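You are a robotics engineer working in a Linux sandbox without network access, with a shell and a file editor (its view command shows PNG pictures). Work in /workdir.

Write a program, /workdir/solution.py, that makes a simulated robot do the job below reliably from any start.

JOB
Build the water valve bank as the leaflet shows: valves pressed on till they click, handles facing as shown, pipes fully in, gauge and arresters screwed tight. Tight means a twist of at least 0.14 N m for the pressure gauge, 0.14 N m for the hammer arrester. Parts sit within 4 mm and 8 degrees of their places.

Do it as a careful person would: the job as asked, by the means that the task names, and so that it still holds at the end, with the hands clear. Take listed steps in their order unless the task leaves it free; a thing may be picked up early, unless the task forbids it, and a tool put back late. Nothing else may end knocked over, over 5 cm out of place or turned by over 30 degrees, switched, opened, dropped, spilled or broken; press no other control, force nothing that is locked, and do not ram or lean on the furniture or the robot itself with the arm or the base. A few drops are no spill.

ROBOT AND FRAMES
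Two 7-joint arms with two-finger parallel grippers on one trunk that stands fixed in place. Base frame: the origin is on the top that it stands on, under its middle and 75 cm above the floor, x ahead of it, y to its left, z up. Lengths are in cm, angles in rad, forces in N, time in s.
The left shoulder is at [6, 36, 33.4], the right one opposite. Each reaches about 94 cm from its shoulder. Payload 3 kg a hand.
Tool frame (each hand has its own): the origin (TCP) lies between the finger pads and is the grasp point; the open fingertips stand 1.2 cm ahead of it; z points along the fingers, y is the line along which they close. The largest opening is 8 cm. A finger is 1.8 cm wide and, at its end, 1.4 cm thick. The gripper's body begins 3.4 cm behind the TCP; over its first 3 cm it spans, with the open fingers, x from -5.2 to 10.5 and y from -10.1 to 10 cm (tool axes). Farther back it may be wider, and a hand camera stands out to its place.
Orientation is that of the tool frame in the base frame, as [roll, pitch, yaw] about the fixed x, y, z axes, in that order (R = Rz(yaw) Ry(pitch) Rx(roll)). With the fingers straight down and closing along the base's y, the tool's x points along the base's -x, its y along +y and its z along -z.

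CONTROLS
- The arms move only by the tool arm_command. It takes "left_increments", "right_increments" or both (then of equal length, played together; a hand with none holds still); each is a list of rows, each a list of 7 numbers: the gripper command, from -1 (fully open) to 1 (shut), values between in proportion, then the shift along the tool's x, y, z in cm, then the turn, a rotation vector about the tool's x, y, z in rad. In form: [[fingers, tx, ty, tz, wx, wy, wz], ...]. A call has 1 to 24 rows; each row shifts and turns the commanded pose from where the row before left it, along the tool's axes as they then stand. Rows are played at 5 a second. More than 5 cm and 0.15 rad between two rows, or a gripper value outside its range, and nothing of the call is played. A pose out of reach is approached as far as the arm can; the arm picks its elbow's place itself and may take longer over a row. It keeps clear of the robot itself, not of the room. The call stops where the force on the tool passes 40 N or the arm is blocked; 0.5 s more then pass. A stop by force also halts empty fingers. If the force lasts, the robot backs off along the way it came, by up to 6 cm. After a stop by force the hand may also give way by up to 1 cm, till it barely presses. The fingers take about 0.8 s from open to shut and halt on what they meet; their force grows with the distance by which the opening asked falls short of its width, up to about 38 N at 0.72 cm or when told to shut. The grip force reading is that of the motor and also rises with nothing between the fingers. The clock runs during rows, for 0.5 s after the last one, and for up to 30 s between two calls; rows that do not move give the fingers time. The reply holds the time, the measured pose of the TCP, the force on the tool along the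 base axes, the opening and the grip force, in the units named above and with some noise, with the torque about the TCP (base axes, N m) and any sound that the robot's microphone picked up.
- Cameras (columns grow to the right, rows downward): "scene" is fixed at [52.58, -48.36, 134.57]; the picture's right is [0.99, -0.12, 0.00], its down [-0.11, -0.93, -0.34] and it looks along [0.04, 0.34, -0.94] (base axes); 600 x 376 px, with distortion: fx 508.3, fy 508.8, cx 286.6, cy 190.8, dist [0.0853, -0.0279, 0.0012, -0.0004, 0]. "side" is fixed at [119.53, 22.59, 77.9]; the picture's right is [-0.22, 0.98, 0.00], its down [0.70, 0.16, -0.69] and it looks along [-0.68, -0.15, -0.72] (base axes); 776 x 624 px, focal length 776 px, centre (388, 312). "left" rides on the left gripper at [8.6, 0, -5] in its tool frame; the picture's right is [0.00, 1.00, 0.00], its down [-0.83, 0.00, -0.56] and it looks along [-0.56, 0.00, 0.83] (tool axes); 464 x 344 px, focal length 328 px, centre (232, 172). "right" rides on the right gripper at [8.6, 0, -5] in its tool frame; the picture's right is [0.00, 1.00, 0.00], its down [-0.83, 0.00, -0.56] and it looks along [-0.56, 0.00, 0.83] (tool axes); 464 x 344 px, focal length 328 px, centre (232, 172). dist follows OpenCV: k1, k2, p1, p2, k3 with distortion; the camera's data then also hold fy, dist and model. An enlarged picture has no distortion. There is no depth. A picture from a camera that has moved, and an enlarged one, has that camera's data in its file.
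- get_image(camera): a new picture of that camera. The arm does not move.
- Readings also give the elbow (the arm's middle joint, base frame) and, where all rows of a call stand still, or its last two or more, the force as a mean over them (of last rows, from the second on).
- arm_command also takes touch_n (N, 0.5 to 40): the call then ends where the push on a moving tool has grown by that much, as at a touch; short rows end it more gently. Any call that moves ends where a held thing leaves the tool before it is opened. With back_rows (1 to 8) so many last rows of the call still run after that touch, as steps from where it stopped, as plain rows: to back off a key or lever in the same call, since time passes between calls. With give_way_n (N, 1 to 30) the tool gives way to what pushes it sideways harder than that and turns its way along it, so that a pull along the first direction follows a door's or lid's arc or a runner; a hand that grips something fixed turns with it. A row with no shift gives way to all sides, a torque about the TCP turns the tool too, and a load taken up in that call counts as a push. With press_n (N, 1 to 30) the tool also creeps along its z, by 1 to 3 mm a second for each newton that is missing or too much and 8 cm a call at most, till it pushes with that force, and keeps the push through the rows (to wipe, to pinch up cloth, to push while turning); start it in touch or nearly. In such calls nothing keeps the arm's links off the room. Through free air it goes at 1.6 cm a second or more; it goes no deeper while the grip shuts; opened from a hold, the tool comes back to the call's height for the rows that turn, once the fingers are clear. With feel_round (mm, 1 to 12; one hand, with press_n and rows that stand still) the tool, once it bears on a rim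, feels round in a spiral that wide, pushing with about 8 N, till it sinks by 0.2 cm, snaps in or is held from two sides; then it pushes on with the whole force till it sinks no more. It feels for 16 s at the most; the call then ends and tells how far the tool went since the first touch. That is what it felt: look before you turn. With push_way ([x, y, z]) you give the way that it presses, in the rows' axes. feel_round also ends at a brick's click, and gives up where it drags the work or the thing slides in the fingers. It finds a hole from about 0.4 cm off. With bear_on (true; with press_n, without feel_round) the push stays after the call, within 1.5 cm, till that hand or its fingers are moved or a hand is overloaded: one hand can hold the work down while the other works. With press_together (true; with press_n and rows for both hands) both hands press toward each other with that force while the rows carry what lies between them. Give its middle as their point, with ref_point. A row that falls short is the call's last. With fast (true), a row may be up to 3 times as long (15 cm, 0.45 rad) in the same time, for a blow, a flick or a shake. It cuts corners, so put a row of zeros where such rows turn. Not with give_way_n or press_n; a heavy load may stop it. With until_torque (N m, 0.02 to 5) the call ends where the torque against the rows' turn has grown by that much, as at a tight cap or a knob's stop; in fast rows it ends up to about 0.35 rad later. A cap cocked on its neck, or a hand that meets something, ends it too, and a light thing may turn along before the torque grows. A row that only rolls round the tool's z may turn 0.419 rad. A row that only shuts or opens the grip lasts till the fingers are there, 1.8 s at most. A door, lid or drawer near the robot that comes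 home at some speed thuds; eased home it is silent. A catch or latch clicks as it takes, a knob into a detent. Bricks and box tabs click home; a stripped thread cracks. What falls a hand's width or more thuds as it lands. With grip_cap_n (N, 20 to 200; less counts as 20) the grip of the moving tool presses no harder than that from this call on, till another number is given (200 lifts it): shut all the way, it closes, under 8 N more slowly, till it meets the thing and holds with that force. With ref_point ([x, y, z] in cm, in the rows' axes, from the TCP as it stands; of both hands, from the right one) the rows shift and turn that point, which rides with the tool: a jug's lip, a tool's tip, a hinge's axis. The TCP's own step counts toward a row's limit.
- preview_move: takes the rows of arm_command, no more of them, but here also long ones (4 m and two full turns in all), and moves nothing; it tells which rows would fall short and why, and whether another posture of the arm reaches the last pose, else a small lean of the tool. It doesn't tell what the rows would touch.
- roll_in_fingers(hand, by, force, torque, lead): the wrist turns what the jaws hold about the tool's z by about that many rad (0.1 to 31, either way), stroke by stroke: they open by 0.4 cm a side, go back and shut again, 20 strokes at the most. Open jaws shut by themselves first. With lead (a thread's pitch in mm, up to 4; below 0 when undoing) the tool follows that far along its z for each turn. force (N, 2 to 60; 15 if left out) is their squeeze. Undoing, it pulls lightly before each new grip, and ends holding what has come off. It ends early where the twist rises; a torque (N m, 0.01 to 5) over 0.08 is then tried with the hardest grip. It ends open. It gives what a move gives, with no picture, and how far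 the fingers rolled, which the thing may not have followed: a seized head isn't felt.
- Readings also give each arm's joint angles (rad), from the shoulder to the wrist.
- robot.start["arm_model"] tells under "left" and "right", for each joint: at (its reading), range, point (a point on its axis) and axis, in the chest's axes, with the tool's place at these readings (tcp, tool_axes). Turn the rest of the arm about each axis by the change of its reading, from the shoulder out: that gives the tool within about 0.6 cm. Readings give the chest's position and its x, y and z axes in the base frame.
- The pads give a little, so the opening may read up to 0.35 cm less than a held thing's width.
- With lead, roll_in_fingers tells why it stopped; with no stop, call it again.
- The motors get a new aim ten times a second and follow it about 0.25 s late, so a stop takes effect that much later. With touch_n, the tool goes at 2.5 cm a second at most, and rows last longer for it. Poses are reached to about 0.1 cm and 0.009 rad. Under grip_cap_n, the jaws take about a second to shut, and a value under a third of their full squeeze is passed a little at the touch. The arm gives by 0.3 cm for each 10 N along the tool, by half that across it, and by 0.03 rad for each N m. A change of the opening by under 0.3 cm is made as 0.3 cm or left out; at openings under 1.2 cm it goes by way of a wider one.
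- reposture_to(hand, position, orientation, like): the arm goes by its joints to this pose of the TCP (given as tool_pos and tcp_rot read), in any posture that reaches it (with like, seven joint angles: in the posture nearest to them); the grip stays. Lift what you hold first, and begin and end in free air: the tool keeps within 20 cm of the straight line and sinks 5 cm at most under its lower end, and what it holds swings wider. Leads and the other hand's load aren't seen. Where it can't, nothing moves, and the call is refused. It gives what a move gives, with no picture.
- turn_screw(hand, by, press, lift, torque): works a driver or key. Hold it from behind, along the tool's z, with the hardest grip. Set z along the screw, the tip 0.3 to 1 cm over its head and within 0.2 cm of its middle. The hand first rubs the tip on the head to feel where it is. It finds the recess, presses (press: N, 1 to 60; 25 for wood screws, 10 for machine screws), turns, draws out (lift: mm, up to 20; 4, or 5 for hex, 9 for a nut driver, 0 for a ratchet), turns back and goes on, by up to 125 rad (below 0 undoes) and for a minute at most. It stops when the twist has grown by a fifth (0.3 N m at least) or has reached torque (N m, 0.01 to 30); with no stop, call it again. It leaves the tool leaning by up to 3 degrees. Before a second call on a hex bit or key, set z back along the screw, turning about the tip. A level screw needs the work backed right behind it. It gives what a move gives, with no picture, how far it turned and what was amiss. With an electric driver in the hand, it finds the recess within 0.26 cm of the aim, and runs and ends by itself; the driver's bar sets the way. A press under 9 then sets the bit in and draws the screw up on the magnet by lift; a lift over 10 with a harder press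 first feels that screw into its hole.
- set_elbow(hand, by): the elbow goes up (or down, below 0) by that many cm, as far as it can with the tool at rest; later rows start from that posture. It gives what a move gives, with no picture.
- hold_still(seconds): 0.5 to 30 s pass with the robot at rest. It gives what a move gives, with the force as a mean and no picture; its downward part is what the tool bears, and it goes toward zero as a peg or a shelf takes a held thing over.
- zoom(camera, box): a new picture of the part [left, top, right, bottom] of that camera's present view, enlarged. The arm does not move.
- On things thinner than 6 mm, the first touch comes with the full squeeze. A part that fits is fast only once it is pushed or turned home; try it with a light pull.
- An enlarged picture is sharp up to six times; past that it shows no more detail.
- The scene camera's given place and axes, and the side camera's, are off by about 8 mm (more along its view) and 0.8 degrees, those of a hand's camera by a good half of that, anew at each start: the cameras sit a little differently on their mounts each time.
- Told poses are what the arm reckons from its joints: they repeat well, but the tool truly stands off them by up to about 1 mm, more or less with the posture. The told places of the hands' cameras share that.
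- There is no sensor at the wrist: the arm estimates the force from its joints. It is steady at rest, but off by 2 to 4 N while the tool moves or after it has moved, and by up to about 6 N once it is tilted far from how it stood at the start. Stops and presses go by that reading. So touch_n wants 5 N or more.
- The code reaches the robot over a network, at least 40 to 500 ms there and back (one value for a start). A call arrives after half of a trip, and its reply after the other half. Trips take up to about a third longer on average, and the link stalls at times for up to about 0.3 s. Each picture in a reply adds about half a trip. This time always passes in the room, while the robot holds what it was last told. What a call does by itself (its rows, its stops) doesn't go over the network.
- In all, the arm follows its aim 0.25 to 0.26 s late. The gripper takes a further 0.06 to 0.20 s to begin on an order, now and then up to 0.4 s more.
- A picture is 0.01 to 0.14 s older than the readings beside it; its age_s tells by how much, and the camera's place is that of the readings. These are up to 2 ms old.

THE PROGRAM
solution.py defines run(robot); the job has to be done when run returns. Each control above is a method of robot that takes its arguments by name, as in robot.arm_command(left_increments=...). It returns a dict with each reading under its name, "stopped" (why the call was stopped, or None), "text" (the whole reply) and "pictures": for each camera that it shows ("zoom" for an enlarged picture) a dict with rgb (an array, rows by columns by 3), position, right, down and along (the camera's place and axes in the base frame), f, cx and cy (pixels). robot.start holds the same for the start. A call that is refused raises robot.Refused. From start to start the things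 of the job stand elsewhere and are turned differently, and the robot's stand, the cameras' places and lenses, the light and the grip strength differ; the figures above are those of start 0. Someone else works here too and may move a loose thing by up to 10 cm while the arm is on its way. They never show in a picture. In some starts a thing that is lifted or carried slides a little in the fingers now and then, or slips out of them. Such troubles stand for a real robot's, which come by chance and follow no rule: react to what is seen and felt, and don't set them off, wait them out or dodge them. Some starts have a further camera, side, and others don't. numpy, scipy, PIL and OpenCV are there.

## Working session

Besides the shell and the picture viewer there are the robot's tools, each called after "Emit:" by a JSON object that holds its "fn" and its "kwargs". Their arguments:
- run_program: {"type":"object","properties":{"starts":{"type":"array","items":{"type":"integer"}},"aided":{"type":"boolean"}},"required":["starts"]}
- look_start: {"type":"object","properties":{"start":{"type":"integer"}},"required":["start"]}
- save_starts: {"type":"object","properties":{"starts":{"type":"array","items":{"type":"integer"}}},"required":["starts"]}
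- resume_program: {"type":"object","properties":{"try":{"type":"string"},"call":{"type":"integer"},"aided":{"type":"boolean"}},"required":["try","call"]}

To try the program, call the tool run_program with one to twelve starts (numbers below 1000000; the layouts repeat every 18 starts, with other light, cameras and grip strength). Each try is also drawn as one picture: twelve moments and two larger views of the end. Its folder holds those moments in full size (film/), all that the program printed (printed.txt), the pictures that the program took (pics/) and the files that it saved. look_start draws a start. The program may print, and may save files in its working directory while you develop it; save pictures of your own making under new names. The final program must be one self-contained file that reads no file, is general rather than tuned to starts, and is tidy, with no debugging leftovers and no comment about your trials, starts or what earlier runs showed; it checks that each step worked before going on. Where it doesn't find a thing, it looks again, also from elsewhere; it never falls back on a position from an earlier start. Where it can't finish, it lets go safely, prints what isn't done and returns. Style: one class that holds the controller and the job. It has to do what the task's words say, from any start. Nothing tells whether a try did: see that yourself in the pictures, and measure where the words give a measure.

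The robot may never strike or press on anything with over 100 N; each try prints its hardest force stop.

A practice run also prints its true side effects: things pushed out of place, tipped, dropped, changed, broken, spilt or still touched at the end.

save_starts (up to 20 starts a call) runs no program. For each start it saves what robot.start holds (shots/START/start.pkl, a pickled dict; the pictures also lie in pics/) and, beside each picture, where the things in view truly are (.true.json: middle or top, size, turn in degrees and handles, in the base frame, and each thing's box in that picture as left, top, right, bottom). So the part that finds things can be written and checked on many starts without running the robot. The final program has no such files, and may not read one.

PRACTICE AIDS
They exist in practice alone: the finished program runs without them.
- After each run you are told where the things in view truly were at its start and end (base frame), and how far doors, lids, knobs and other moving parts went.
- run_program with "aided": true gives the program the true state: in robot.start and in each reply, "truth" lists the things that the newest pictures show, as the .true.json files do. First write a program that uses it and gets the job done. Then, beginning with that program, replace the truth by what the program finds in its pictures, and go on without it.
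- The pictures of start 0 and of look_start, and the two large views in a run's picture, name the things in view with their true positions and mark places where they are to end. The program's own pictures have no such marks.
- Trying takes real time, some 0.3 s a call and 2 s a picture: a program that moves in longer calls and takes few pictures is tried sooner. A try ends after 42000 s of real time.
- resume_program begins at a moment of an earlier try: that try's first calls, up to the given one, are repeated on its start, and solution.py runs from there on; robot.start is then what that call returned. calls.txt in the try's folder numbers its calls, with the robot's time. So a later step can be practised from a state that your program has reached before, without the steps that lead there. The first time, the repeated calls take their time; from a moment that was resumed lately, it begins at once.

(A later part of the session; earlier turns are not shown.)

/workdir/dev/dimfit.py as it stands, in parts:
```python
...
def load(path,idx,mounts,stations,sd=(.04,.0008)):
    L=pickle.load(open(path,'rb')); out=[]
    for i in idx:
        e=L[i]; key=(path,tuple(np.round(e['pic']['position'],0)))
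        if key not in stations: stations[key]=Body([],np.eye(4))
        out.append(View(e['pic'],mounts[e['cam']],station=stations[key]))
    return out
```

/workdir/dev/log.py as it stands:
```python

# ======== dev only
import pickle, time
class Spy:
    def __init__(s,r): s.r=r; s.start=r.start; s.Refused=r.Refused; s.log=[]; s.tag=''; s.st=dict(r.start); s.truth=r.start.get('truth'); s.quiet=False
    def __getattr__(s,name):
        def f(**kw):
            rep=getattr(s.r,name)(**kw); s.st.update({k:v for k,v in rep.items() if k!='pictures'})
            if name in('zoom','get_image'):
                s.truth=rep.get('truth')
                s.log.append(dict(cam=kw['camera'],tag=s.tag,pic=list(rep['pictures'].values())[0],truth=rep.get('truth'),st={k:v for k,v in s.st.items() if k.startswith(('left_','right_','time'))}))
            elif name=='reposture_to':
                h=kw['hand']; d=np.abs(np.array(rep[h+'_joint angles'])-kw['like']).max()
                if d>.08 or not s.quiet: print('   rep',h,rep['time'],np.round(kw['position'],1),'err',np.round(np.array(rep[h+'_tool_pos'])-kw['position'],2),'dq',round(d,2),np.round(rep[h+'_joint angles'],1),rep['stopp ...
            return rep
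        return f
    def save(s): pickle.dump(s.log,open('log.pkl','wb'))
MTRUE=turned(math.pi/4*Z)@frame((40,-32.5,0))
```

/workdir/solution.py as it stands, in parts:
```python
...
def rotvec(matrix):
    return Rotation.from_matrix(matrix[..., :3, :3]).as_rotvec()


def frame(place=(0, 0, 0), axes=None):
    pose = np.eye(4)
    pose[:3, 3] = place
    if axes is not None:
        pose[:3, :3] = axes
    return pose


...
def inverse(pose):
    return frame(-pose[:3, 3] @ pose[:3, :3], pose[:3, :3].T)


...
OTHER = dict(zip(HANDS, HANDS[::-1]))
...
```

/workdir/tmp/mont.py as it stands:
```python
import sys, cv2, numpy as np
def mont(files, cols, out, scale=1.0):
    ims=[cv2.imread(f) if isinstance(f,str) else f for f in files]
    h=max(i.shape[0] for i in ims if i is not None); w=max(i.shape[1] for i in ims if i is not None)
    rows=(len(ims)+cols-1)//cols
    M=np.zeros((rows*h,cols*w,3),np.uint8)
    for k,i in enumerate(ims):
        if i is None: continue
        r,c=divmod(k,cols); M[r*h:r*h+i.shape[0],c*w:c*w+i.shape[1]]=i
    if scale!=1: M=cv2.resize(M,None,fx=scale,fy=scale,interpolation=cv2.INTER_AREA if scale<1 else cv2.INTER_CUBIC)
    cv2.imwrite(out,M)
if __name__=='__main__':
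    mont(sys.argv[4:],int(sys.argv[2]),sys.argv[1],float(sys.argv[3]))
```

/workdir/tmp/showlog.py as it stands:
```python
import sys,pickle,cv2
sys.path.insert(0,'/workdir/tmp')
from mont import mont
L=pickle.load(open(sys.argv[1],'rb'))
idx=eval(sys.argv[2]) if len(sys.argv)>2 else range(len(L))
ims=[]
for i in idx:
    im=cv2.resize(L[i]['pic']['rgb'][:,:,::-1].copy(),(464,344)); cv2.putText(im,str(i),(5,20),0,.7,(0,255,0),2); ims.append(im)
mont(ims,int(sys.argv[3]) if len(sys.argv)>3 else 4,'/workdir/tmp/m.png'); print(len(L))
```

Emit:
{"fn": "run_program", "kwargs": {"starts": [100], "aided": true}}

```text
start 100: the program ran to its end; ended at 89 s after 59 calls; force stops 0; side effects: none; picture: runs/011_start100/film.png
truly, at the start (base frame, cm): blue pipe middle [73.0, 15.4, 5.9], turned 45.0 degrees; blue pipe middle [80.0, 22.5, 5.9], turned 45.0 degrees; blue pipe middle [72.7, 22.8, 5.9], turned 45.0 degrees; blue pipe middle [76.5, 19.0, 5.9], turned 45.0 degrees; red pipe middle [69.1, 19.3, 5.9], turned 45.0 degrees; red pipe middle [76.2, 26.3, 5.9], turned 45.0 degrees; red pipe middle [81.4, 27.8, 5.9], turned 45.0 degrees; blue valve middle [24.0, -12.9, 2.0], turned 14.0 degrees; blue valve middle [25.3, 3.0, 2.0], turned 47.0 degrees; blue valve middle [40.0, -23.7, 1.8], turned -23.0 degrees; blue valve middle [32.2, -30.9, 1.4], turned -47.0 degrees; red valve middle [15.8, -7.9, 2.0], turned 141.0 degrees; red valve middle [36.8, -10.7, 2.1], turned 147.0 degrees; red valve middle [21.7, -2.1, 2.0], turned 83.0 degrees; pressure gauge middle [66.9, 40.8, 3.3], turned 127.0 degrees; hammer arrester middle [64.5, 23.5, 5.8], turned 45.0 degrees
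truly, at the end (base frame, cm): blue pipe middle [73.0, 15.4, 5.9], turned 45.0 degrees; blue pipe middle [80.0, 22.5, 5.9], turned 45.0 degrees; blue pipe middle [72.7, 22.8, 5.9], turned 45.0 degrees; blue pipe middle [76.5, 19.0, 5.9], turned 45.0 degrees; red pipe middle [69.1, 19.3, 5.9], turned 45.0 degrees; red pipe middle [76.2, 26.3, 5.9], turned 45.0 degrees; red pipe middle [81.4, 27.8, 5.9], turned 45.0 degrees; blue valve middle [24.0, -12.9, 2.0], turned 14.0 degrees; blue valve middle [25.3, 3.0, 2.0], turned 47.0 degrees; blue valve middle [40.0, -23.7, 1.8], turned -23.0 degrees; blue valve middle [32.2, -30.9, 1.4], turned -47.0 degrees; red valve middle [15.8, -7.9, 2.0], turned 141.0 degrees; red valve middle [36.8, -10.7, 2.1], turned 147.0 degrees; red valve middle [21.7, -2.1, 2.0], turned 83.0 degrees; pressure gauge middle [66.9, 40.8, 3.3], turned 127.0 degrees; hammer arrester middle [64.5, 23.5, 5.8], turned 45.0 degrees
   rep right 2.9 [ 36. -66.  40.] err [-0.03 -0.02  0.01] dq 0.02 [-0.8 -0.4 -0.   2.3 -0.   1.2  0.2] None
   rep left 5.1 [36. 66. 40.] err [-0.06  0.05 -0.02] dq 0.01 [-0.8 -0.4  0.   2.3  0.   1.2  0.2] None
   rep left 9.2 [58.5 39.4 32.5] err [-0.03 -0.02 -0.  ] dq 0.11 [-0.2 -0.1  0.2  2.1 -0.   1.1 -1.5] None
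   rep left 12.3 [53.8 -1.4 21.4] err [-0.04  0.02  0.01] dq 0.0 [ 0.5  0.3  0.1  2.  -0.1  0.9 -3.2] None
   rep left 19.0 [51.2  5.2 22.6] err [ 0.01 -0.02 -0.04] dq 0.01 [ 0.5  0.2 -0.   2.1  0.4  1.   1. ] None
   rep left 21.7 [48.6 11.8 21.4] err [-0.01 -0.01 -0.  ] dq 0.02 [ 0.5  0.   0.   2.4 -0.   0.7 -0.2] None
the left arm cannot reach there
   rep left 23.9 [66.9 40.8 20.3] err [ 0.03  0.17 -0.01] dq 0.01 [-0.1  0.3 -0.   2.   0.   0.8 -0.1] None
   rep left 29.6 [73.  15.4 25.5] err [-0.02 -0.07 -0.03] dq 0.03 [ 0.3  0.5  0.   1.5 -0.   1.1 -1.3] None
   rep left 35.6 [64.5 23.5 25.2] err [0.02 0.   0.01] dq 0.02 [ 0.   0.2  0.2  2.  -0.1  0.9 -2.9] None
   rep left 44.3 [ 24.  -12.9  18.5] err [ 0.01  0.05 -0.06] dq 0.08 [ 1.1  0.1  0.1  2.3 -0.   0.7  0.4] None
   rep left 49.5 [ 40.  -23.7  19.1] err [ 0.01  0.01 -0.04] dq 0.03 [ 1.1  0.6 -0.1  1.6  0.1  1.   1. ] None
reposture_to was refused (it found no way there; nothing moved)
   rep left 55.8 [62.6 28.3 33.1] err [ 0.02 -0.02  0.02] dq 0.01 [ 0.2  0.1 -0.1  2.   0.   1.1  0.6] None
   rep left 58.8 [36. 66. 40.] err [ 0.03 -0.03  0.01] dq 0.03 [-0.7 -0.4 -0.1  2.3 -0.   1.2  0.2] None
   rep right 61.2 [ 57.6 -40.   32.3] err [0.03 0.04 0.01] dq 0.04 [-0.1 -0.1  0.   2.2  0.   1.  -0.8] None
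   rep right 63.4 [53.8 -1.4 21.4] err [-0.03  0.02 -0.04] dq 0.01 [ 0.6  0.3  0.   2.  -0.   0.8 -1.7] None
   rep right 66.8 [51.2  5.2 22.6] err [-0.03  0.03 -0.03] dq 0.01 [ 0.7  0.5  0.   1.6 -0.   1.4 -0. ] None
   rep right 69.9 [48.6 11.8 21.4] err [-0.01 -0.03 -0.05] dq 0.01 [ 1.   0.4 -0.2  1.8  0.1  0.9  1.5] None
   rep right 77.2 [55.8 10.1 19.2] err [-0.01  0.02  0.01] dq 0.04 [ 0.6  0.7  0.2  1.4 -0.1  1.3 -3.1] None
   rep right 80.6 [25.3  3.  18.5] err [ 0.02 -0.01  0.03] dq 0.11 [ 1.  -0.1  0.1  2.6  0.   0.6 -2. ] None
   rep right 86.2 [ 50.  -28.7  28.9] err [ 0.03 -0.11 -0.03] dq 0.02 [ 0.2 -0.3  0.   2.5  0.   0.9 -0.9] None
   rep right 88.6 [ 36. -66.  40.] err [-0.04 -0.04 -0.02] dq 0.03 [-0.7 -0.4 -0.   2.3 -0.   1.2  0.2] None
```

```bash
cd /workdir && grep -n -i -B1 -A1 refus runs/011_start100/calls.txt | cut -c1-400; python3 tmp/showlog.py runs/011_start100/log.pkl "range(0,24)" 4
```

```text
25
```

View /workdir/tmp/m.png

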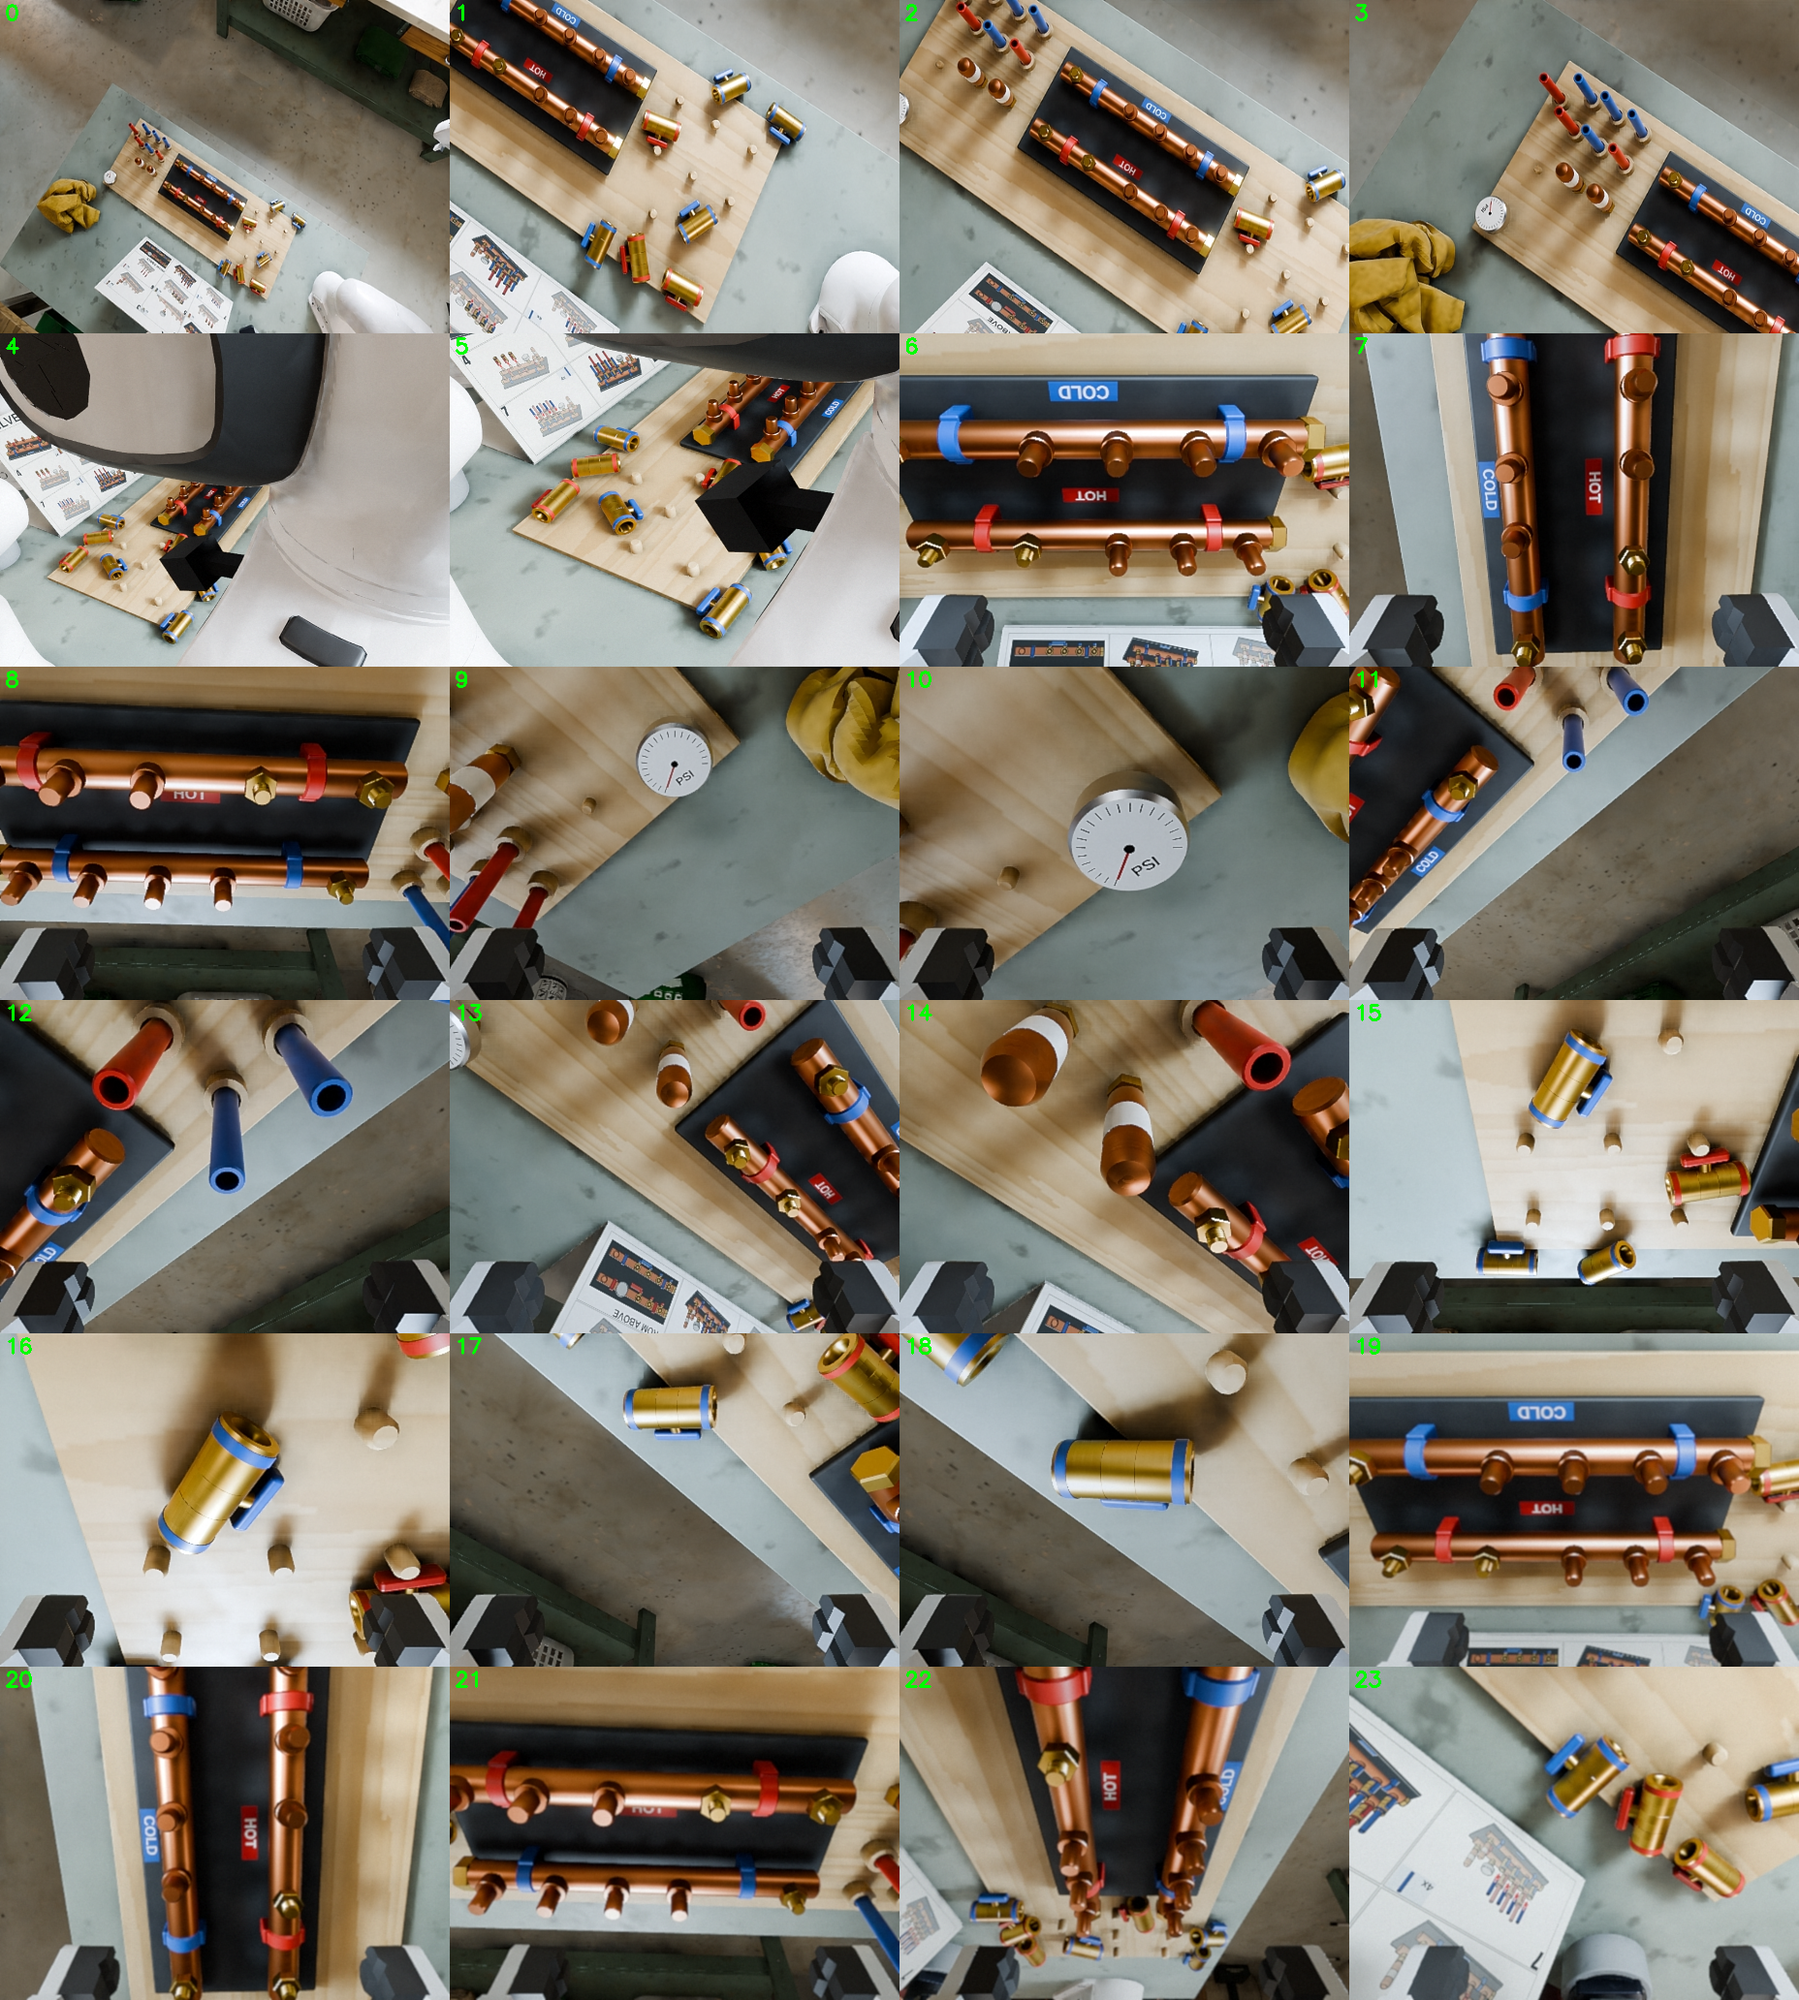

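View /workdir/runs/011_start100/film.png

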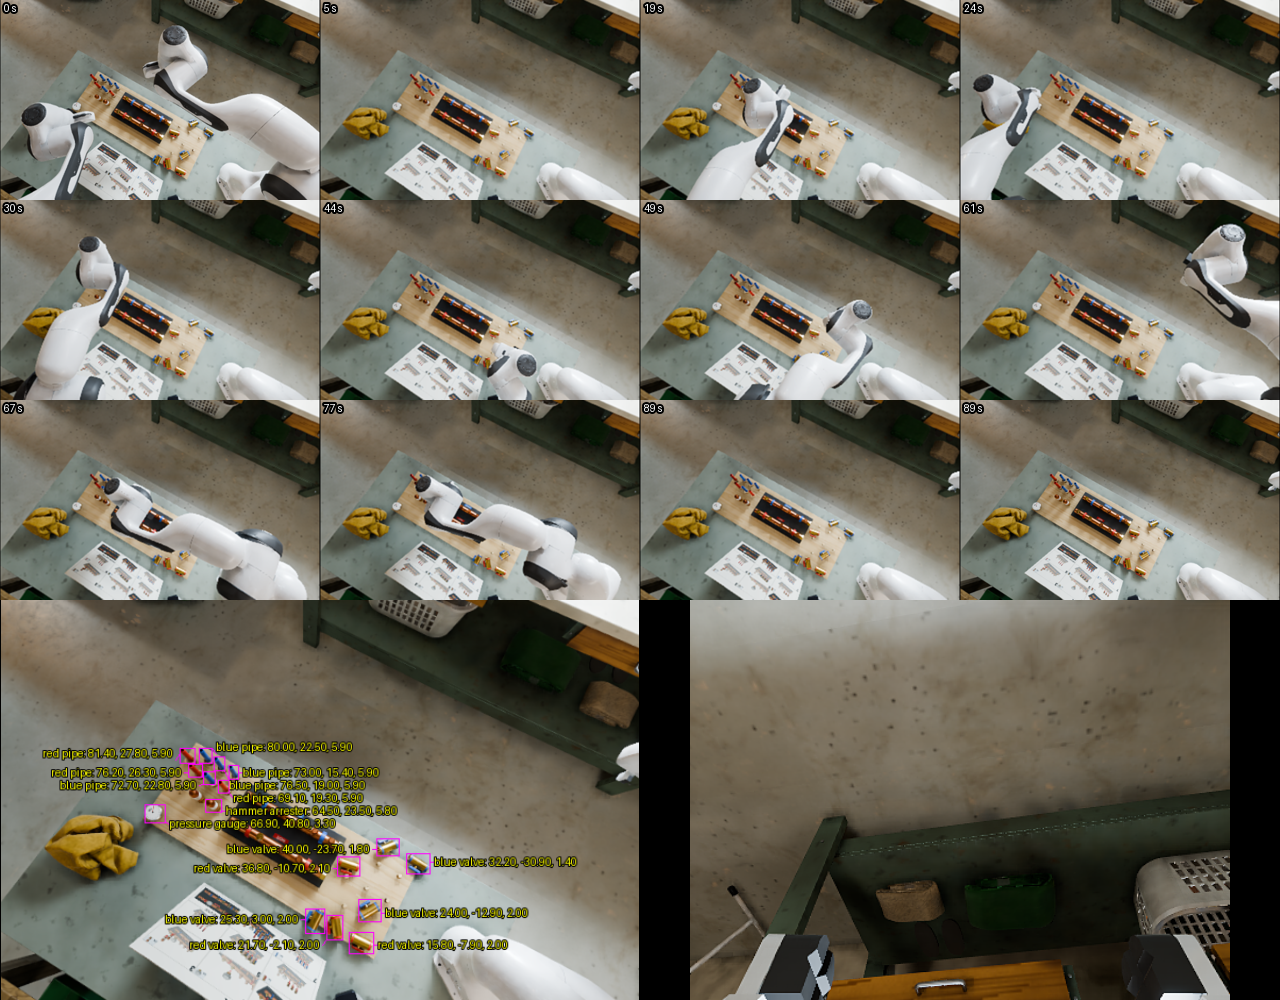

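```bash
cd /workdir && sed -n 34,44p runs/011_start100/calls.txt | cut -c1-330; python3 - <<'E'
import pickle,numpy as np
for i in range(18):
    s=pickle.load(open(f'shots/{i}/start.pkl','rb')); print(i,s['pictures']['side']['position'],end='; ')
L=pickle.load(open('runs/011_start100/log.pkl','rb'))
print();print(L[4]['pic']['position'],L[0]['pic']['position'],L[0]['pic']['f'],L[0]['pic']['cx'])
E
```

```text
34 45.7 s get_image
35 47.2 s arm_command
36 49.5 s reposture_to
37 49.6 s get_image
38 50.8 s arm_command
39 50.9 s get_image
40 52.1 s arm_command
41 55.8 s reposture_to
42 58.8 s reposture_to
43 61.2 s reposture_to
44 63.4 s reposture_to
0 [119.53  22.59  77.9 ]; 1 [130.34  10.37  73.39]; 2 [114.19  26.6   82.  ]; 3 [128.79  40.89  68.07]; 4 [-0.75 25.64 92.49]; 5 [131.87  19.82  71.64]; 6 [120.97  14.02  78.09]; 7 [116.53   8.27  84.11]; 8 [107.5   24.48  88.97]; 9 [162.93  19.03  90.88]; 10 [126.13   5.34  74.53]; 11 [116.85  39.81  75.12]; 12 [176.85  30.9  132.45]; 13 [126.9    9.05  74.03]; 14 [136.23  37.88 106.19]; 15 [128.54  20.25  72.4 ]; 16 [121.51  32.49  76.01]; 17 [115.29  44.26  76.81]; 
[ 26.59 -73.91  63.81] [ 35.52   2.55 108.03] 339.3 291.5
```

```bash
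cd /workdir && python3 - <<'E'
s=open('dev/log.py').read()
s=s.replace("""            rep=getattr(s.r,name)(**kw); s.st""","""            try: rep=getattr(s.r,name)(**kw)
            except s.r.Refused as e:
                print('   REFUSED',name,{k:(np.round(v,2).tolist() if isinstance(v,list) else v) for k,v in kw.items()},e)
                if name=='reposture_to':
                    h=kw['hand']; E=lambda p,o: frame(p,Rotation.from_euler('xyz',o).as_matrix())
                    d=inverse(E(s.st[h+'_tool_pos'],s.st[h+'_tcp_rot']))@E(kw['position'],kw['orientation'])
                    print('    from',s.st[h+'_tool_pos'],s.st[h+'_joint angles'],'other',s.st[OTHER[h]+'_joint angles'])
                    print('    preview',s.r.preview_move(**{h+'_increments':[[-1,*d[:3,3].tolist(),*rotvec(d).tolist()]]})['text'][:500])
                raise
            s.st""").replace("s.quiet=False","s.quiet=True").replace("d>.08","d>.15")
open('dev/log.py','w').write(s)
E
cat src/00* src/10* src/20* src/40* src/50* dev/log.py dev/g1.py > solution.py
```

```text
(no output)
```

Emit:
{"fn": "run_program", "kwargs": {"starts": [112,114,116,117,119,120,122,125], "aided": true}}

```text
start 112: the program ran to its end; ended at 101 s after 60 calls; force stops 0; side effects: none; picture: runs/012_start112/film.png
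truly, at the start (base frame, cm): blue pipe middle [73.0, 15.4, 5.9], turned 45.0 degrees; blue pipe middle [80.0, 22.5, 5.9], turned 45.0 degrees; blue pipe middle [72.7, 22.8, 5.9], turned 45.0 degrees; blue pipe middle [76.5, 19.0, 5.9], turned 45.0 degrees; red pipe middle [69.1, 19.3, 5.9], turned 45.0 degrees; red pipe middle [76.2, 26.3, 5.9], turned 45.0 degrees; red pipe middle [81.4, 27.8, 5.9], turned 45.0 degrees; blue valve middle [30.1, -28.0, 2.2], turned 48.0 degrees; blue valve middle [34.0, 10.2, 2.0], turned -174.0 degrees; blue valve middle [13.5, -15.4, 1.7], turned -173.0 degrees; blue valve middle [20.9, -10.9, 2.0], turned 16.0 degrees; red valve middle [28.6, -17.5, 2.0], turned -106.0 degrees; red valve middle [27.1, 4.9, 2.0], turned -90.0 degrees; red valve middle [26.8, -7.1, 3.9], turned 39.0 degrees; pressure gauge middle [72.3, 37.6, 3.3], turned -55.0 degrees; hammer arrester middle [64.5, 23.5, 5.8], turned 45.0 degrees
truly, at the end (base frame, cm): blue pipe middle [73.0, 15.4, 5.9], turned 45.0 degrees; blue pipe middle [80.0, 22.5, 5.9], turned 45.0 degrees; blue pipe middle [72.7, 22.8, 5.9], turned 45.0 degrees; blue pipe middle [76.5, 19.0, 5.9], turned 45.0 degrees; red pipe middle [69.1, 19.3, 5.9], turned 45.0 degrees; red pipe middle [76.2, 26.3, 5.9], turned 45.0 degrees; red pipe middle [81.4, 27.8, 5.9], turned 45.0 degrees; blue valve middle [30.1, -28.0, 2.2], turned 48.0 degrees; blue valve middle [34.0, 10.2, 2.0], turned -174.0 degrees; blue valve middle [13.5, -15.4, 1.7], turned -173.0 degrees; blue valve middle [20.9, -10.9, 2.0], turned 16.0 degrees; red valve middle [28.6, -17.5, 2.0], turned -106.0 degrees; red valve middle [27.1, 4.9, 2.0], turned -90.0 degrees; red valve middle [26.8, -7.1, 3.9], turned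 39.0 degrees; pressure gauge middle [72.3, 37.6, 3.3], turned -55.0 degrees; hammer arrester middle [64.5, 23.5, 5.8], turned 45.0 degrees
the left arm cannot reach there
   REFUSED reposture_to {'hand': 'left', 'position': [30.1, -28.0, 18.3], 'like': [1.2, 0.57, 0.02, 1.65, -0.01, 0.92, -1.14], 'orientation': [3.14, 0.0, 0.79]} it found no way there; nothing moved
    from [64.51, 23.49, 25.3] [0.272, 0.232, -0.065, 1.977, 0.017, 0.932, 0.984] other [-0.747, -0.419, -0.033, 2.327, -0.014, 1.237, 0.171]
    preview left hand would fall short: row 1 (row 1: the arm would meet the robot's body; short by 35.5 cm and 1.78 rad; another posture of the arm reaches the last pose)
reposture_to was refused (it found no way there; nothing moved)
no look {'name': 'blue valve', 'centre': [13.5, -15.4, 1.7], 'size': [2.7, 4.2, 6.0], 'yaw': -173.0, 'tilt': 77, 'foot_top_z': [-1.0, 4.3]}
   rep left 49.5 [ 20.9 -10.9  18.5] err [ 0.01 -0.06  0.05] dq 0.19 [ 1.1  0.1  0.2  2.4 -0.   0.7 -1.9] None
   rep right 91.4 [27.1  4.9 18.5] err [0.03 0.01 0.05] dq 0.15 [ 0.9 -0.   0.2  2.5 -0.   0.6 -1.3] None

start 114: the program ran to its end; ended at 108 s after 63 calls; force stops 0; side effects: none; picture: runs/012_start114/film.png
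truly, at the start (base frame, cm): blue pipe middle [73.0, 15.4, 5.9], turned 45.0 degrees; blue pipe middle [80.0, 22.5, 5.9], turned 45.0 degrees; blue pipe middle [72.7, 22.8, 5.9], turned 45.0 degrees; blue pipe middle [76.5, 19.0, 5.9], turned 45.0 degrees; red pipe middle [69.1, 19.3, 5.9], turned 45.0 degrees; red pipe middle [76.2, 26.3, 5.9], turned 45.0 degrees; red pipe middle [81.4, 27.8, 5.9], turned 45.0 degrees; blue valve middle [31.6, -16.9, 2.0], turned -60.0 degrees; blue valve middle [34.7, -10.2, 3.9], turned 30.0 degrees; blue valve middle [17.3, -17.4, 1.8], turned -144.0 degrees; blue valve middle [26.9, -22.8, 2.0], turned 53.0 degrees; red valve middle [22.4, -9.3, 2.0], turned 40.0 degrees; red valve middle [31.4, 3.4, 2.0], turned 163.0 degrees; red valve middle [27.9, -3.6, 2.0], turned 54.0 degrees; pressure gauge middle [67.9, 36.7, 3.3], turned 174.0 degrees; hammer arrester middle [64.5, 23.5, 5.8], turned 45.0 degrees
truly, at the end (base frame, cm): blue pipe middle [73.0, 15.4, 5.9], turned 45.0 degrees; blue pipe middle [80.0, 22.5, 5.9], turned 45.0 degrees; blue pipe middle [72.7, 22.8, 5.9], turned 45.0 degrees; blue pipe middle [76.5, 19.0, 5.9], turned 45.0 degrees; red pipe middle [69.1, 19.3, 5.9], turned 45.0 degrees; red pipe middle [76.2, 26.3, 5.9], turned 45.0 degrees; red pipe middle [81.4, 27.8, 5.9], turned 45.0 degrees; blue valve middle [31.6, -16.9, 2.0], turned -60.0 degrees; blue valve middle [34.7, -10.2, 3.9], turned 30.0 degrees; blue valve middle [17.3, -17.4, 1.8], turned -144.0 degrees; blue valve middle [26.9, -22.8, 2.0], turned 53.0 degrees; red valve middle [22.4, -9.3, 2.0], turned 40.0 degrees; red valve middle [31.4, 3.4, 2.0], turned 163.0 degrees; red valve middle [27.9, -3.6, 2.0], turned 54.0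 degrees; pressure gauge middle [67.9, 36.7, 3.3], turned 174.0 degrees; hammer arrester middle [64.5, 23.5, 5.8], turned 45.0 degrees
the left arm cannot reach there

start 116: the program ran to its end; ended at 122 s after 64 calls; force stops 0; side effects: none; picture: runs/012_start116/film.png
truly, at the start (base frame, cm): blue pipe middle [73.0, 15.4, 5.9], turned 45.0 degrees; blue pipe middle [80.0, 22.5, 5.9], turned 45.0 degrees; blue pipe middle [72.7, 22.8, 5.9], turned 45.0 degrees; blue pipe middle [76.5, 19.0, 5.9], turned 45.0 degrees; red pipe middle [69.2, 19.2, 5.9], turned 45.0 degrees; red pipe middle [76.2, 26.3, 5.9], turned 45.0 degrees; red pipe middle [81.5, 27.7, 5.9], turned 45.0 degrees; blue valve middle [28.2, -26.6, 2.1], turned 51.0 degrees; blue valve middle [33.5, 6.8, 2.0], turned 86.0 degrees; blue valve middle [18.1, -2.8, 2.1], turned 97.0 degrees; blue valve middle [34.5, -15.3, 2.0], turned -148.0 degrees; red valve middle [20.8, -18.8, 2.0], turned 172.0 degrees; red valve middle [42.0, -17.2, 2.0], turned 125.0 degrees; red valve middle [26.8, -7.1, 3.9], turned 39.0 degrees; pressure gauge middle [67.3, 40.9, 3.3], turned -67.0 degrees; hammer arrester middle [64.5, 23.5, 5.8], turned 45.0 degrees
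truly, at the end (base frame, cm): blue pipe middle [73.0, 15.4, 5.9], turned 45.0 degrees; blue pipe middle [80.0, 22.5, 5.9], turned 45.0 degrees; blue pipe middle [72.7, 22.8, 5.9], turned 45.0 degrees; blue pipe middle [76.5, 19.0, 5.9], turned 45.0 degrees; red pipe middle [69.2, 19.2, 5.9], turned 45.0 degrees; red pipe middle [76.2, 26.3, 5.9], turned 45.0 degrees; red pipe middle [81.5, 27.7, 5.9], turned 45.0 degrees; blue valve middle [28.2, -26.6, 2.1], turned 51.0 degrees; blue valve middle [33.5, 6.8, 2.0], turned 86.0 degrees; blue valve middle [18.1, -2.8, 2.1], turned 97.0 degrees; blue valve middle [34.5, -15.3, 2.0], turned -148.0 degrees; red valve middle [20.8, -18.8, 2.0], turned 172.0 degrees; red valve middle [42.0, -17.2, 2.0], turned 125.0 degrees; red valve middle [26.8, -7.1, 3.9], turned 39.0 degrees; pressure gauge middle [67.3, 40.9, 3.3], turned -67.0 degrees; hammer arrester middle [64.5, 23.5, 5.8], turned 45.0 degrees
the left arm cannot reach there
   REFUSED reposture_to {'hand': 'left', 'position': [28.2, -26.6, 18.5], 'like': [1.22, 0.51, 0.01, 1.74, -0.0, 0.89, 0.45], 'orientation': [3.14, 0.0, 2.36]} it found no way there; nothing moved
    from [64.41, 23.43, 25.15] [0.182, 0.229, 0.033, 1.986, -0.017, 0.922, -1.344] other [-0.791, -0.419, 0.003, 2.327, 0.003, 1.236, 0.152]
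    preview every row is in reach
reposture_to was refused (it found no way there; nothing moved)

start 117: the program ran to its end; ended at 110 s after 65 calls; force stops 0; side effects: none; picture: runs/012_start117/film.png
truly, at the start (base frame, cm): blue pipe middle [73.0, 15.4, 5.9], turned 45.0 degrees; blue pipe middle [80.0, 22.5, 5.9], turned 45.0 degrees; blue pipe middle [72.7, 22.8, 5.9], turned 45.0 degrees; blue pipe middle [76.5, 19.0, 5.9], turned 45.0 degrees; red pipe middle [69.1, 19.3, 5.9], turned 45.0 degrees; red pipe middle [76.2, 26.3, 5.9], turned 45.0 degrees; red pipe middle [81.4, 27.8, 5.9], turned 45.0 degrees; blue valve middle [38.1, -26.8, 1.6], turned -56.0 degrees; blue valve middle [31.3, 2.8, 2.0], turned 149.0 degrees; blue valve middle [29.7, -30.3, 1.9], turned -104.0 degrees; blue valve middle [20.1, -13.2, 2.0], turned 116.0 degrees; red valve middle [27.8, -16.9, 2.0], turned -116.0 degrees; red valve middle [34.8, 8.9, 2.0], turned 58.0 degrees; red valve middle [23.9, -0.6, 2.0], turned 127.0 degrees; pressure gauge middle [79.2, 38.1, 2.4], turned 86.0 degrees; hammer arrester middle [64.5, 23.5, 5.8], turned 45.0 degrees
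truly, at the end (base frame, cm): blue pipe middle [73.0, 15.4, 5.9], turned 45.0 degrees; blue pipe middle [80.0, 22.5, 5.9], turned 45.0 degrees; blue pipe middle [72.7, 22.8, 5.9], turned 45.0 degrees; blue pipe middle [76.5, 19.0, 5.9], turned 45.0 degrees; red pipe middle [69.1, 19.3, 5.9], turned 45.0 degrees; red pipe middle [76.2, 26.3, 5.9], turned 45.0 degrees; red pipe middle [81.4, 27.8, 5.9], turned 45.0 degrees; blue valve middle [38.1, -26.8, 1.6], turned -56.0 degrees; blue valve middle [31.3, 2.8, 2.0], turned 149.0 degrees; blue valve middle [29.7, -30.3, 1.9], turned -104.0 degrees; blue valve middle [20.1, -13.2, 2.0], turned 116.0 degrees; red valve middle [27.8, -16.9, 2.0], turned -116.0 degrees; red valve middle [34.8, 8.9, 2.0], turned 58.0 degrees; red valve middle [23.9, -0.6, 2.0], turned 127.0 degrees; pressure gauge middle [79.2, 38.1, 2.4], turned 86.0 degrees; hammer arrester middle [64.5, 23.5, 5.8], turned 45.0 degrees
the left arm cannot reach there
   REFUSED reposture_to {'hand': 'left', 'position': [29.7, -30.3, 19.3], 'like': [1.23, 0.62, 0.0, 1.54, -0.0, 0.98, 0.44], 'orientation': [3.14, 0.0, 2.36]} it found no way there; nothing moved
    from [38.05, -26.76, 18.72] [1.079, 0.628, 0.024, 1.539, -0.017, 0.974, 0.323] other [-0.75, -0.421, -0.028, 2.328, -0.014, 1.23, 0.166]
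    preview every row is in reach
reposture_to was refused (it found no way there; nothing moved)
   rep right 95.2 [31.3  2.8 18.5] err [-0.06  0.01 -0.01] dq 0.15 [ 0.8 -0.   0.2  2.5 -0.   0.6 -1.4] None

start 119: the program ran to its end; ended at 90 s after 62 calls; force stops 0; side effects: none; picture: runs/012_start119/film.png
truly, at the start (base frame, cm): blue pipe middle [73.0, 15.4, 5.9], turned 45.0 degrees; blue pipe middle [80.0, 22.5, 5.9], turned 45.0 degrees; blue pipe middle [72.7, 22.8, 5.9], turned 45.0 degrees; blue pipe middle [76.5, 19.0, 5.9], turned 45.0 degrees; red pipe middle [69.1, 19.3, 5.9], turned 45.0 degrees; red pipe middle [76.2, 26.3, 5.9], turned 45.0 degrees; red pipe middle [81.4, 27.8, 5.9], turned 45.0 degrees; blue valve middle [26.4, -16.6, 2.0], turned -106.0 degrees; blue valve middle [30.8, -4.9, 2.0], turned 121.0 degrees; blue valve middle [22.3, -7.5, 2.0], turned -10.0 degrees; blue valve middle [38.0, -22.0, 2.0], turned 133.0 degrees; red valve middle [17.7, -16.5, 2.0], turned -2.0 degrees; red valve middle [42.2, -18.0, 2.0], turned 159.0 degrees; red valve middle [24.9, -1.8, 2.0], turned -129.0 degrees; pressure gauge middle [73.7, 36.6, 3.3], turned -140.0 degrees; hammer arrester middle [64.5, 23.5, 5.8], turned 45.0 degrees
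truly, at the end (base frame, cm): blue pipe middle [73.0, 15.4, 5.9], turned 45.0 degrees; blue pipe middle [80.0, 22.5, 5.9], turned 45.0 degrees; blue pipe middle [72.7, 22.8, 5.9], turned 45.0 degrees; blue pipe middle [76.5, 19.0, 5.9], turned 45.0 degrees; red pipe middle [69.1, 19.3, 5.9], turned 45.0 degrees; red pipe middle [76.2, 26.3, 5.9], turned 45.0 degrees; red pipe middle [81.4, 27.8, 5.9], turned 45.0 degrees; blue valve middle [26.4, -16.6, 2.0], turned -106.0 degrees; blue valve middle [30.8, -4.9, 2.0], turned 121.0 degrees; blue valve middle [22.3, -7.5, 2.0], turned -10.0 degrees; blue valve middle [38.0, -22.0, 2.0], turned 133.0 degrees; red valve middle [17.7, -16.5, 2.0], turned -2.0 degrees; red valve middle [42.2, -18.0, 2.0], turned 159.0 degrees; red valve middle [24.9, -1.8, 2.0], turned -129.0 degrees; pressure gauge middle [73.7, 36.6, 3.3], turned -140.0 degrees; hammer arrester middle [64.5, 23.5, 5.8], turned 45.0 degrees
the left arm cannot reach there
   rep left 53.5 [22.3 -7.5 18.5] err [ 0.03 -0.03 -0.01] dq 0.21 [ 1.  -0.   0.2  2.5 -0.   0.6 -0.4] None

start 120: the program ran to its end; ended at 100 s after 67 calls; force stops 0; side effects: none; picture: runs/012_start120/film.png
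truly, at the start (base frame, cm): blue pipe middle [73.0, 15.4, 5.9], turned 45.0 degrees; blue pipe middle [80.0, 22.5, 5.9], turned 45.0 degrees; blue pipe middle [72.7, 22.8, 5.9], turned 45.0 degrees; blue pipe middle [76.5, 19.0, 5.9], turned 45.0 degrees; red pipe middle [69.1, 19.3, 5.9], turned 45.0 degrees; red pipe middle [76.2, 26.3, 5.9], turned 45.0 degrees; red pipe middle [81.4, 27.8, 5.9], turned 45.0 degrees; blue valve middle [26.7, -15.2, 2.2], turned 39.0 degrees; blue valve middle [32.7, 5.9, 2.0], turned -78.0 degrees; blue valve middle [17.4, -8.1, 2.0], turned -25.0 degrees; blue valve middle [34.7, -25.1, 2.0], turned -75.0 degrees; red valve middle [21.3, -20.5, 2.0], turned -75.0 degrees; red valve middle [42.3, -18.2, 2.0], turned -83.0 degrees; red valve middle [19.0, 1.0, 1.9], turned 130.0 degrees; pressure gauge middle [79.4, 37.0, 2.4], turned 73.0 degrees; hammer arrester middle [64.5, 23.5, 5.8], turned 45.0 degrees
truly, at the end (base frame, cm): blue pipe middle [73.0, 15.4, 5.9], turned 45.0 degrees; blue pipe middle [80.0, 22.5, 5.9], turned 45.0 degrees; blue pipe middle [72.7, 22.8, 5.9], turned 45.0 degrees; blue pipe middle [76.5, 19.0, 5.9], turned 45.0 degrees; red pipe middle [69.1, 19.3, 5.9], turned 45.0 degrees; red pipe middle [76.2, 26.3, 5.9], turned 45.0 degrees; red pipe middle [81.4, 27.8, 5.9], turned 45.0 degrees; blue valve middle [26.7, -15.2, 2.2], turned 39.0 degrees; blue valve middle [32.7, 5.9, 2.0], turned -78.0 degrees; blue valve middle [17.4, -8.1, 2.0], turned -25.0 degrees; blue valve middle [34.7, -25.1, 2.0], turned -75.0 degrees; red valve middle [21.3, -20.5, 2.0], turned -75.0 degrees; red valve middle [42.3, -18.2, 2.0], turned -83.0 degrees; red valve middle [19.0, 1.0, 1.9], turned 130.0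 degrees; pressure gauge middle [79.4, 37.0, 2.4], turned 73.0 degrees; hammer arrester middle [64.5, 23.5, 5.8], turned 45.0 degrees
the left arm cannot reach there

start 122: the program ran to its end; ended at 101 s after 67 calls; force stops 0; side effects: none; picture: runs/012_start122/film.png
truly, at the start (base frame, cm): blue pipe middle [73.0, 15.4, 5.9], turned 45.0 degrees; blue pipe middle [80.0, 22.5, 5.9], turned 45.0 degrees; blue pipe middle [72.7, 22.8, 5.9], turned 45.0 degrees; blue pipe middle [76.5, 19.0, 5.9], turned 45.0 degrees; red pipe middle [69.1, 19.3, 5.9], turned 45.0 degrees; red pipe middle [76.2, 26.3, 5.9], turned 45.0 degrees; red pipe middle [81.4, 27.8, 5.9], turned 45.0 degrees; blue valve middle [25.4, -9.2, 2.1], turned 60.0 degrees; blue valve middle [36.3, 7.3, 2.0], turned 25.0 degrees; blue valve middle [35.3, -12.2, 2.2], turned 125.0 degrees; blue valve middle [17.2, -18.5, 1.4], turned -128.0 degrees; red valve middle [31.8, -23.6, 3.9], turned -128.0 degrees; red valve middle [46.4, -17.9, 1.4], turned -33.0 degrees; red valve middle [22.9, -3.3, 2.0], turned -74.0 degrees; pressure gauge middle [66.9, 37.0, 3.3], turned 154.0 degrees; hammer arrester middle [64.5, 23.5, 5.8], turned 45.0 degrees
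truly, at the end (base frame, cm): blue pipe middle [73.0, 15.4, 5.9], turned 45.0 degrees; blue pipe middle [80.0, 22.5, 5.9], turned 45.0 degrees; blue pipe middle [72.7, 22.8, 5.9], turned 45.0 degrees; blue pipe middle [76.5, 19.0, 5.9], turned 45.0 degrees; red pipe middle [69.1, 19.3, 5.9], turned 45.0 degrees; red pipe middle [76.2, 26.3, 5.9], turned 45.0 degrees; red pipe middle [81.4, 27.8, 5.9], turned 45.0 degrees; blue valve middle [25.4, -9.2, 2.1], turned 60.0 degrees; blue valve middle [36.3, 7.3, 2.0], turned 25.0 degrees; blue valve middle [35.3, -12.2, 2.2], turned 125.0 degrees; blue valve middle [17.2, -18.5, 1.4], turned -128.0 degrees; red valve middle [31.8, -23.6, 3.9], turned -128.0 degrees; red valve middle [46.4, -17.9, 1.4], turned -33.0 degrees; red valve middle [22.9, -3.3, 2.0], turned -74.0 degrees; pressure gauge middle [66.9, 37.0, 3.3], turned 154.0 degrees; hammer arrester middle [64.5, 23.5, 5.8], turned 45.0 degrees
the left arm cannot reach there
   rep right 93.6 [ 46.4 -17.9  17.4] err [-0.03 -0.02  0.  ] dq 0.21 [ 0.6 -0.  -0.2  2.6 -0.   0.6 -0.3] None

start 125: the program ran to its end; ended at 124 s after 68 calls; force stops 0; side effects: none; picture: runs/012_start125/film.png
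truly, at the start (base frame, cm): blue pipe middle [73.0, 15.4, 5.9], turned 45.0 degrees; blue pipe middle [80.0, 22.5, 5.9], turned 45.0 degrees; blue pipe middle [72.7, 22.8, 5.9], turned 45.0 degrees; blue pipe middle [76.5, 19.0, 5.9], turned 45.0 degrees; red pipe middle [69.2, 19.2, 5.9], turned 45.0 degrees; red pipe middle [76.2, 26.3, 5.9], turned 45.0 degrees; red pipe middle [81.5, 27.7, 5.9], turned 45.0 degrees; blue valve middle [38.7, -25.1, 1.7], turned 3.0 degrees; blue valve middle [29.3, 0.2, 2.0], turned 45.0 degrees; blue valve middle [18.4, -5.1, 2.0], turned 31.0 degrees; blue valve middle [30.0, -8.1, 2.0], turned -125.0 degrees; red valve middle [23.0, -16.7, 2.2], turned -76.0 degrees; red valve middle [40.0, 15.0, 2.0], turned -60.0 degrees; red valve middle [29.6, 10.7, 1.6], turned 95.0 degrees; pressure gauge middle [87.6, 29.8, 2.4], turned -41.0 degrees; hammer arrester middle [64.5, 23.5, 5.8], turned 45.0 degrees
truly, at the end (base frame, cm): blue pipe middle [73.0, 15.4, 5.9], turned 45.0 degrees; blue pipe middle [80.0, 22.5, 5.9], turned 45.0 degrees; blue pipe middle [72.7, 22.8, 5.9], turned 45.0 degrees; blue pipe middle [76.5, 19.0, 5.9], turned 45.0 degrees; red pipe middle [69.2, 19.2, 5.9], turned 45.0 degrees; red pipe middle [76.2, 26.3, 5.9], turned 45.0 degrees; red pipe middle [81.5, 27.7, 5.9], turned 45.0 degrees; blue valve middle [38.7, -25.1, 1.7], turned 3.0 degrees; blue valve middle [29.3, 0.2, 2.0], turned 45.0 degrees; blue valve middle [18.4, -5.1, 2.0], turned 31.0 degrees; blue valve middle [30.0, -8.1, 2.0], turned -125.0 degrees; red valve middle [23.0, -16.7, 2.2], turned -76.0 degrees; red valve middle [40.0, 15.0, 2.0], turned -60.0 degrees; red valve middle [29.6, 10.7, 1.6], turned 95.0 degrees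; pressure gauge middle [87.6, 29.8, 2.4], turned -41.0 degrees; hammer arrester middle [64.5, 23.5, 5.8], turned 45.0 degrees
the left arm cannot reach there
no look {'name': 'pressure gauge', 'centre': [87.6, 29.8, 2.4], 'size': [5.0, 5.0, 4.8], 'yaw': -41.0, 'tilt': 0, 'foot_top_z': [0.0, 4.8]}
```

```bash
cd /workdir && python3 - <<'E'
import pickle,numpy as np,glob
for f in sorted(glob.glob('runs/01[12]_*/log.pkl')):
    L=pickle.load(open(f,'rb')); print(f,[ (e['pic']['position'].round().tolist(),round(e['pic']['f'])) for e in L if e['tag']=='whole'])
    for e in L:
        if e['tag'].startswith('far') and 'valve' in e['tag'] and e['cam']=='left' and e['st']['left_tool_pos'][1]<-14: print('   ',e['st']['left_tool_pos'],round(e['st']['left_tcp_rot'][2],2),np.round(e['st']['left_joint angles'],2))
E
```

```text
runs/011_start100/log.pkl [([36.0, 3.0, 108.0], 339), ([27.0, -74.0, 64.0], 710)]
    [40.01, -23.69, 19.06] -3.14 [ 1.12  0.57 -0.08  1.62  0.05  0.96  1.02]
runs/012_start112/log.pkl [([36.0, -2.0, 112.0], 322), ([108.0, 27.0, 91.0], 703)]
runs/012_start114/log.pkl [([43.0, 18.0, 108.0], 484), ([120.0, 30.0, 73.0], 683)]
    [31.63, -16.89, 18.57] 1.57 [ 1.1   0.3   0.02  2.06 -0.01  0.78 -0.45]
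    [17.3, -17.4, 18.85] 1.57 [ 1.27  0.2   0.09  2.22 -0.03  0.73 -0.19]
runs/012_start116/log.pkl [([93.0, -27.0, 136.0], 515), ([128.0, 24.0, 66.0], 743)]
    [34.46, -15.32, 18.52] 2.36 [ 1.04  0.3   0.02  2.07 -0.01  0.77  0.29]
runs/012_start117/log.pkl [([48.0, -46.0, 140.0], 488), ([158.0, 8.0, 99.0], 857)]
    [38.18, -26.77, 18.65] 2.36 [ 1.09  0.63  0.01  1.53 -0.    0.98  0.31]
runs/012_start119/log.pkl [([54.0, 26.0, 109.0], 495), ([121.0, 43.0, 67.0], 727)]
    [26.39, -16.64, 18.51] 1.57 [ 1.17  0.25  0.03  2.16 -0.02  0.74 -0.36]
runs/012_start120/log.pkl [([70.0, -24.0, 108.0], 451), ([116.0, 23.0, 88.0], 606)]
    [26.69, -15.17, 18.28] 1.57 [ 1.16  0.22  0.03  2.2  -0.01  0.72 -0.38]
    [34.79, -25.15, 18.52] 1.57 [ 1.09  0.55  0.04  1.68 -0.02  0.92 -0.43]
runs/012_start122/log.pkl [([79.0, 9.0, 106.0], 363), ([152.0, 16.0, 96.0], 857)]
    [17.22, -18.48, 17.39] 1.57 [ 1.37  0.24 -0.    2.19 -0.    0.7  -0.2 ]
runs/012_start125/log.pkl [([82.0, 7.0, 107.0], 327), ([164.0, 17.0, 85.0], 857)]
    [38.68, -25.1, 18.87] 2.36 [ 1.06  0.59  0.03  1.6  -0.02  0.95  0.31]
```

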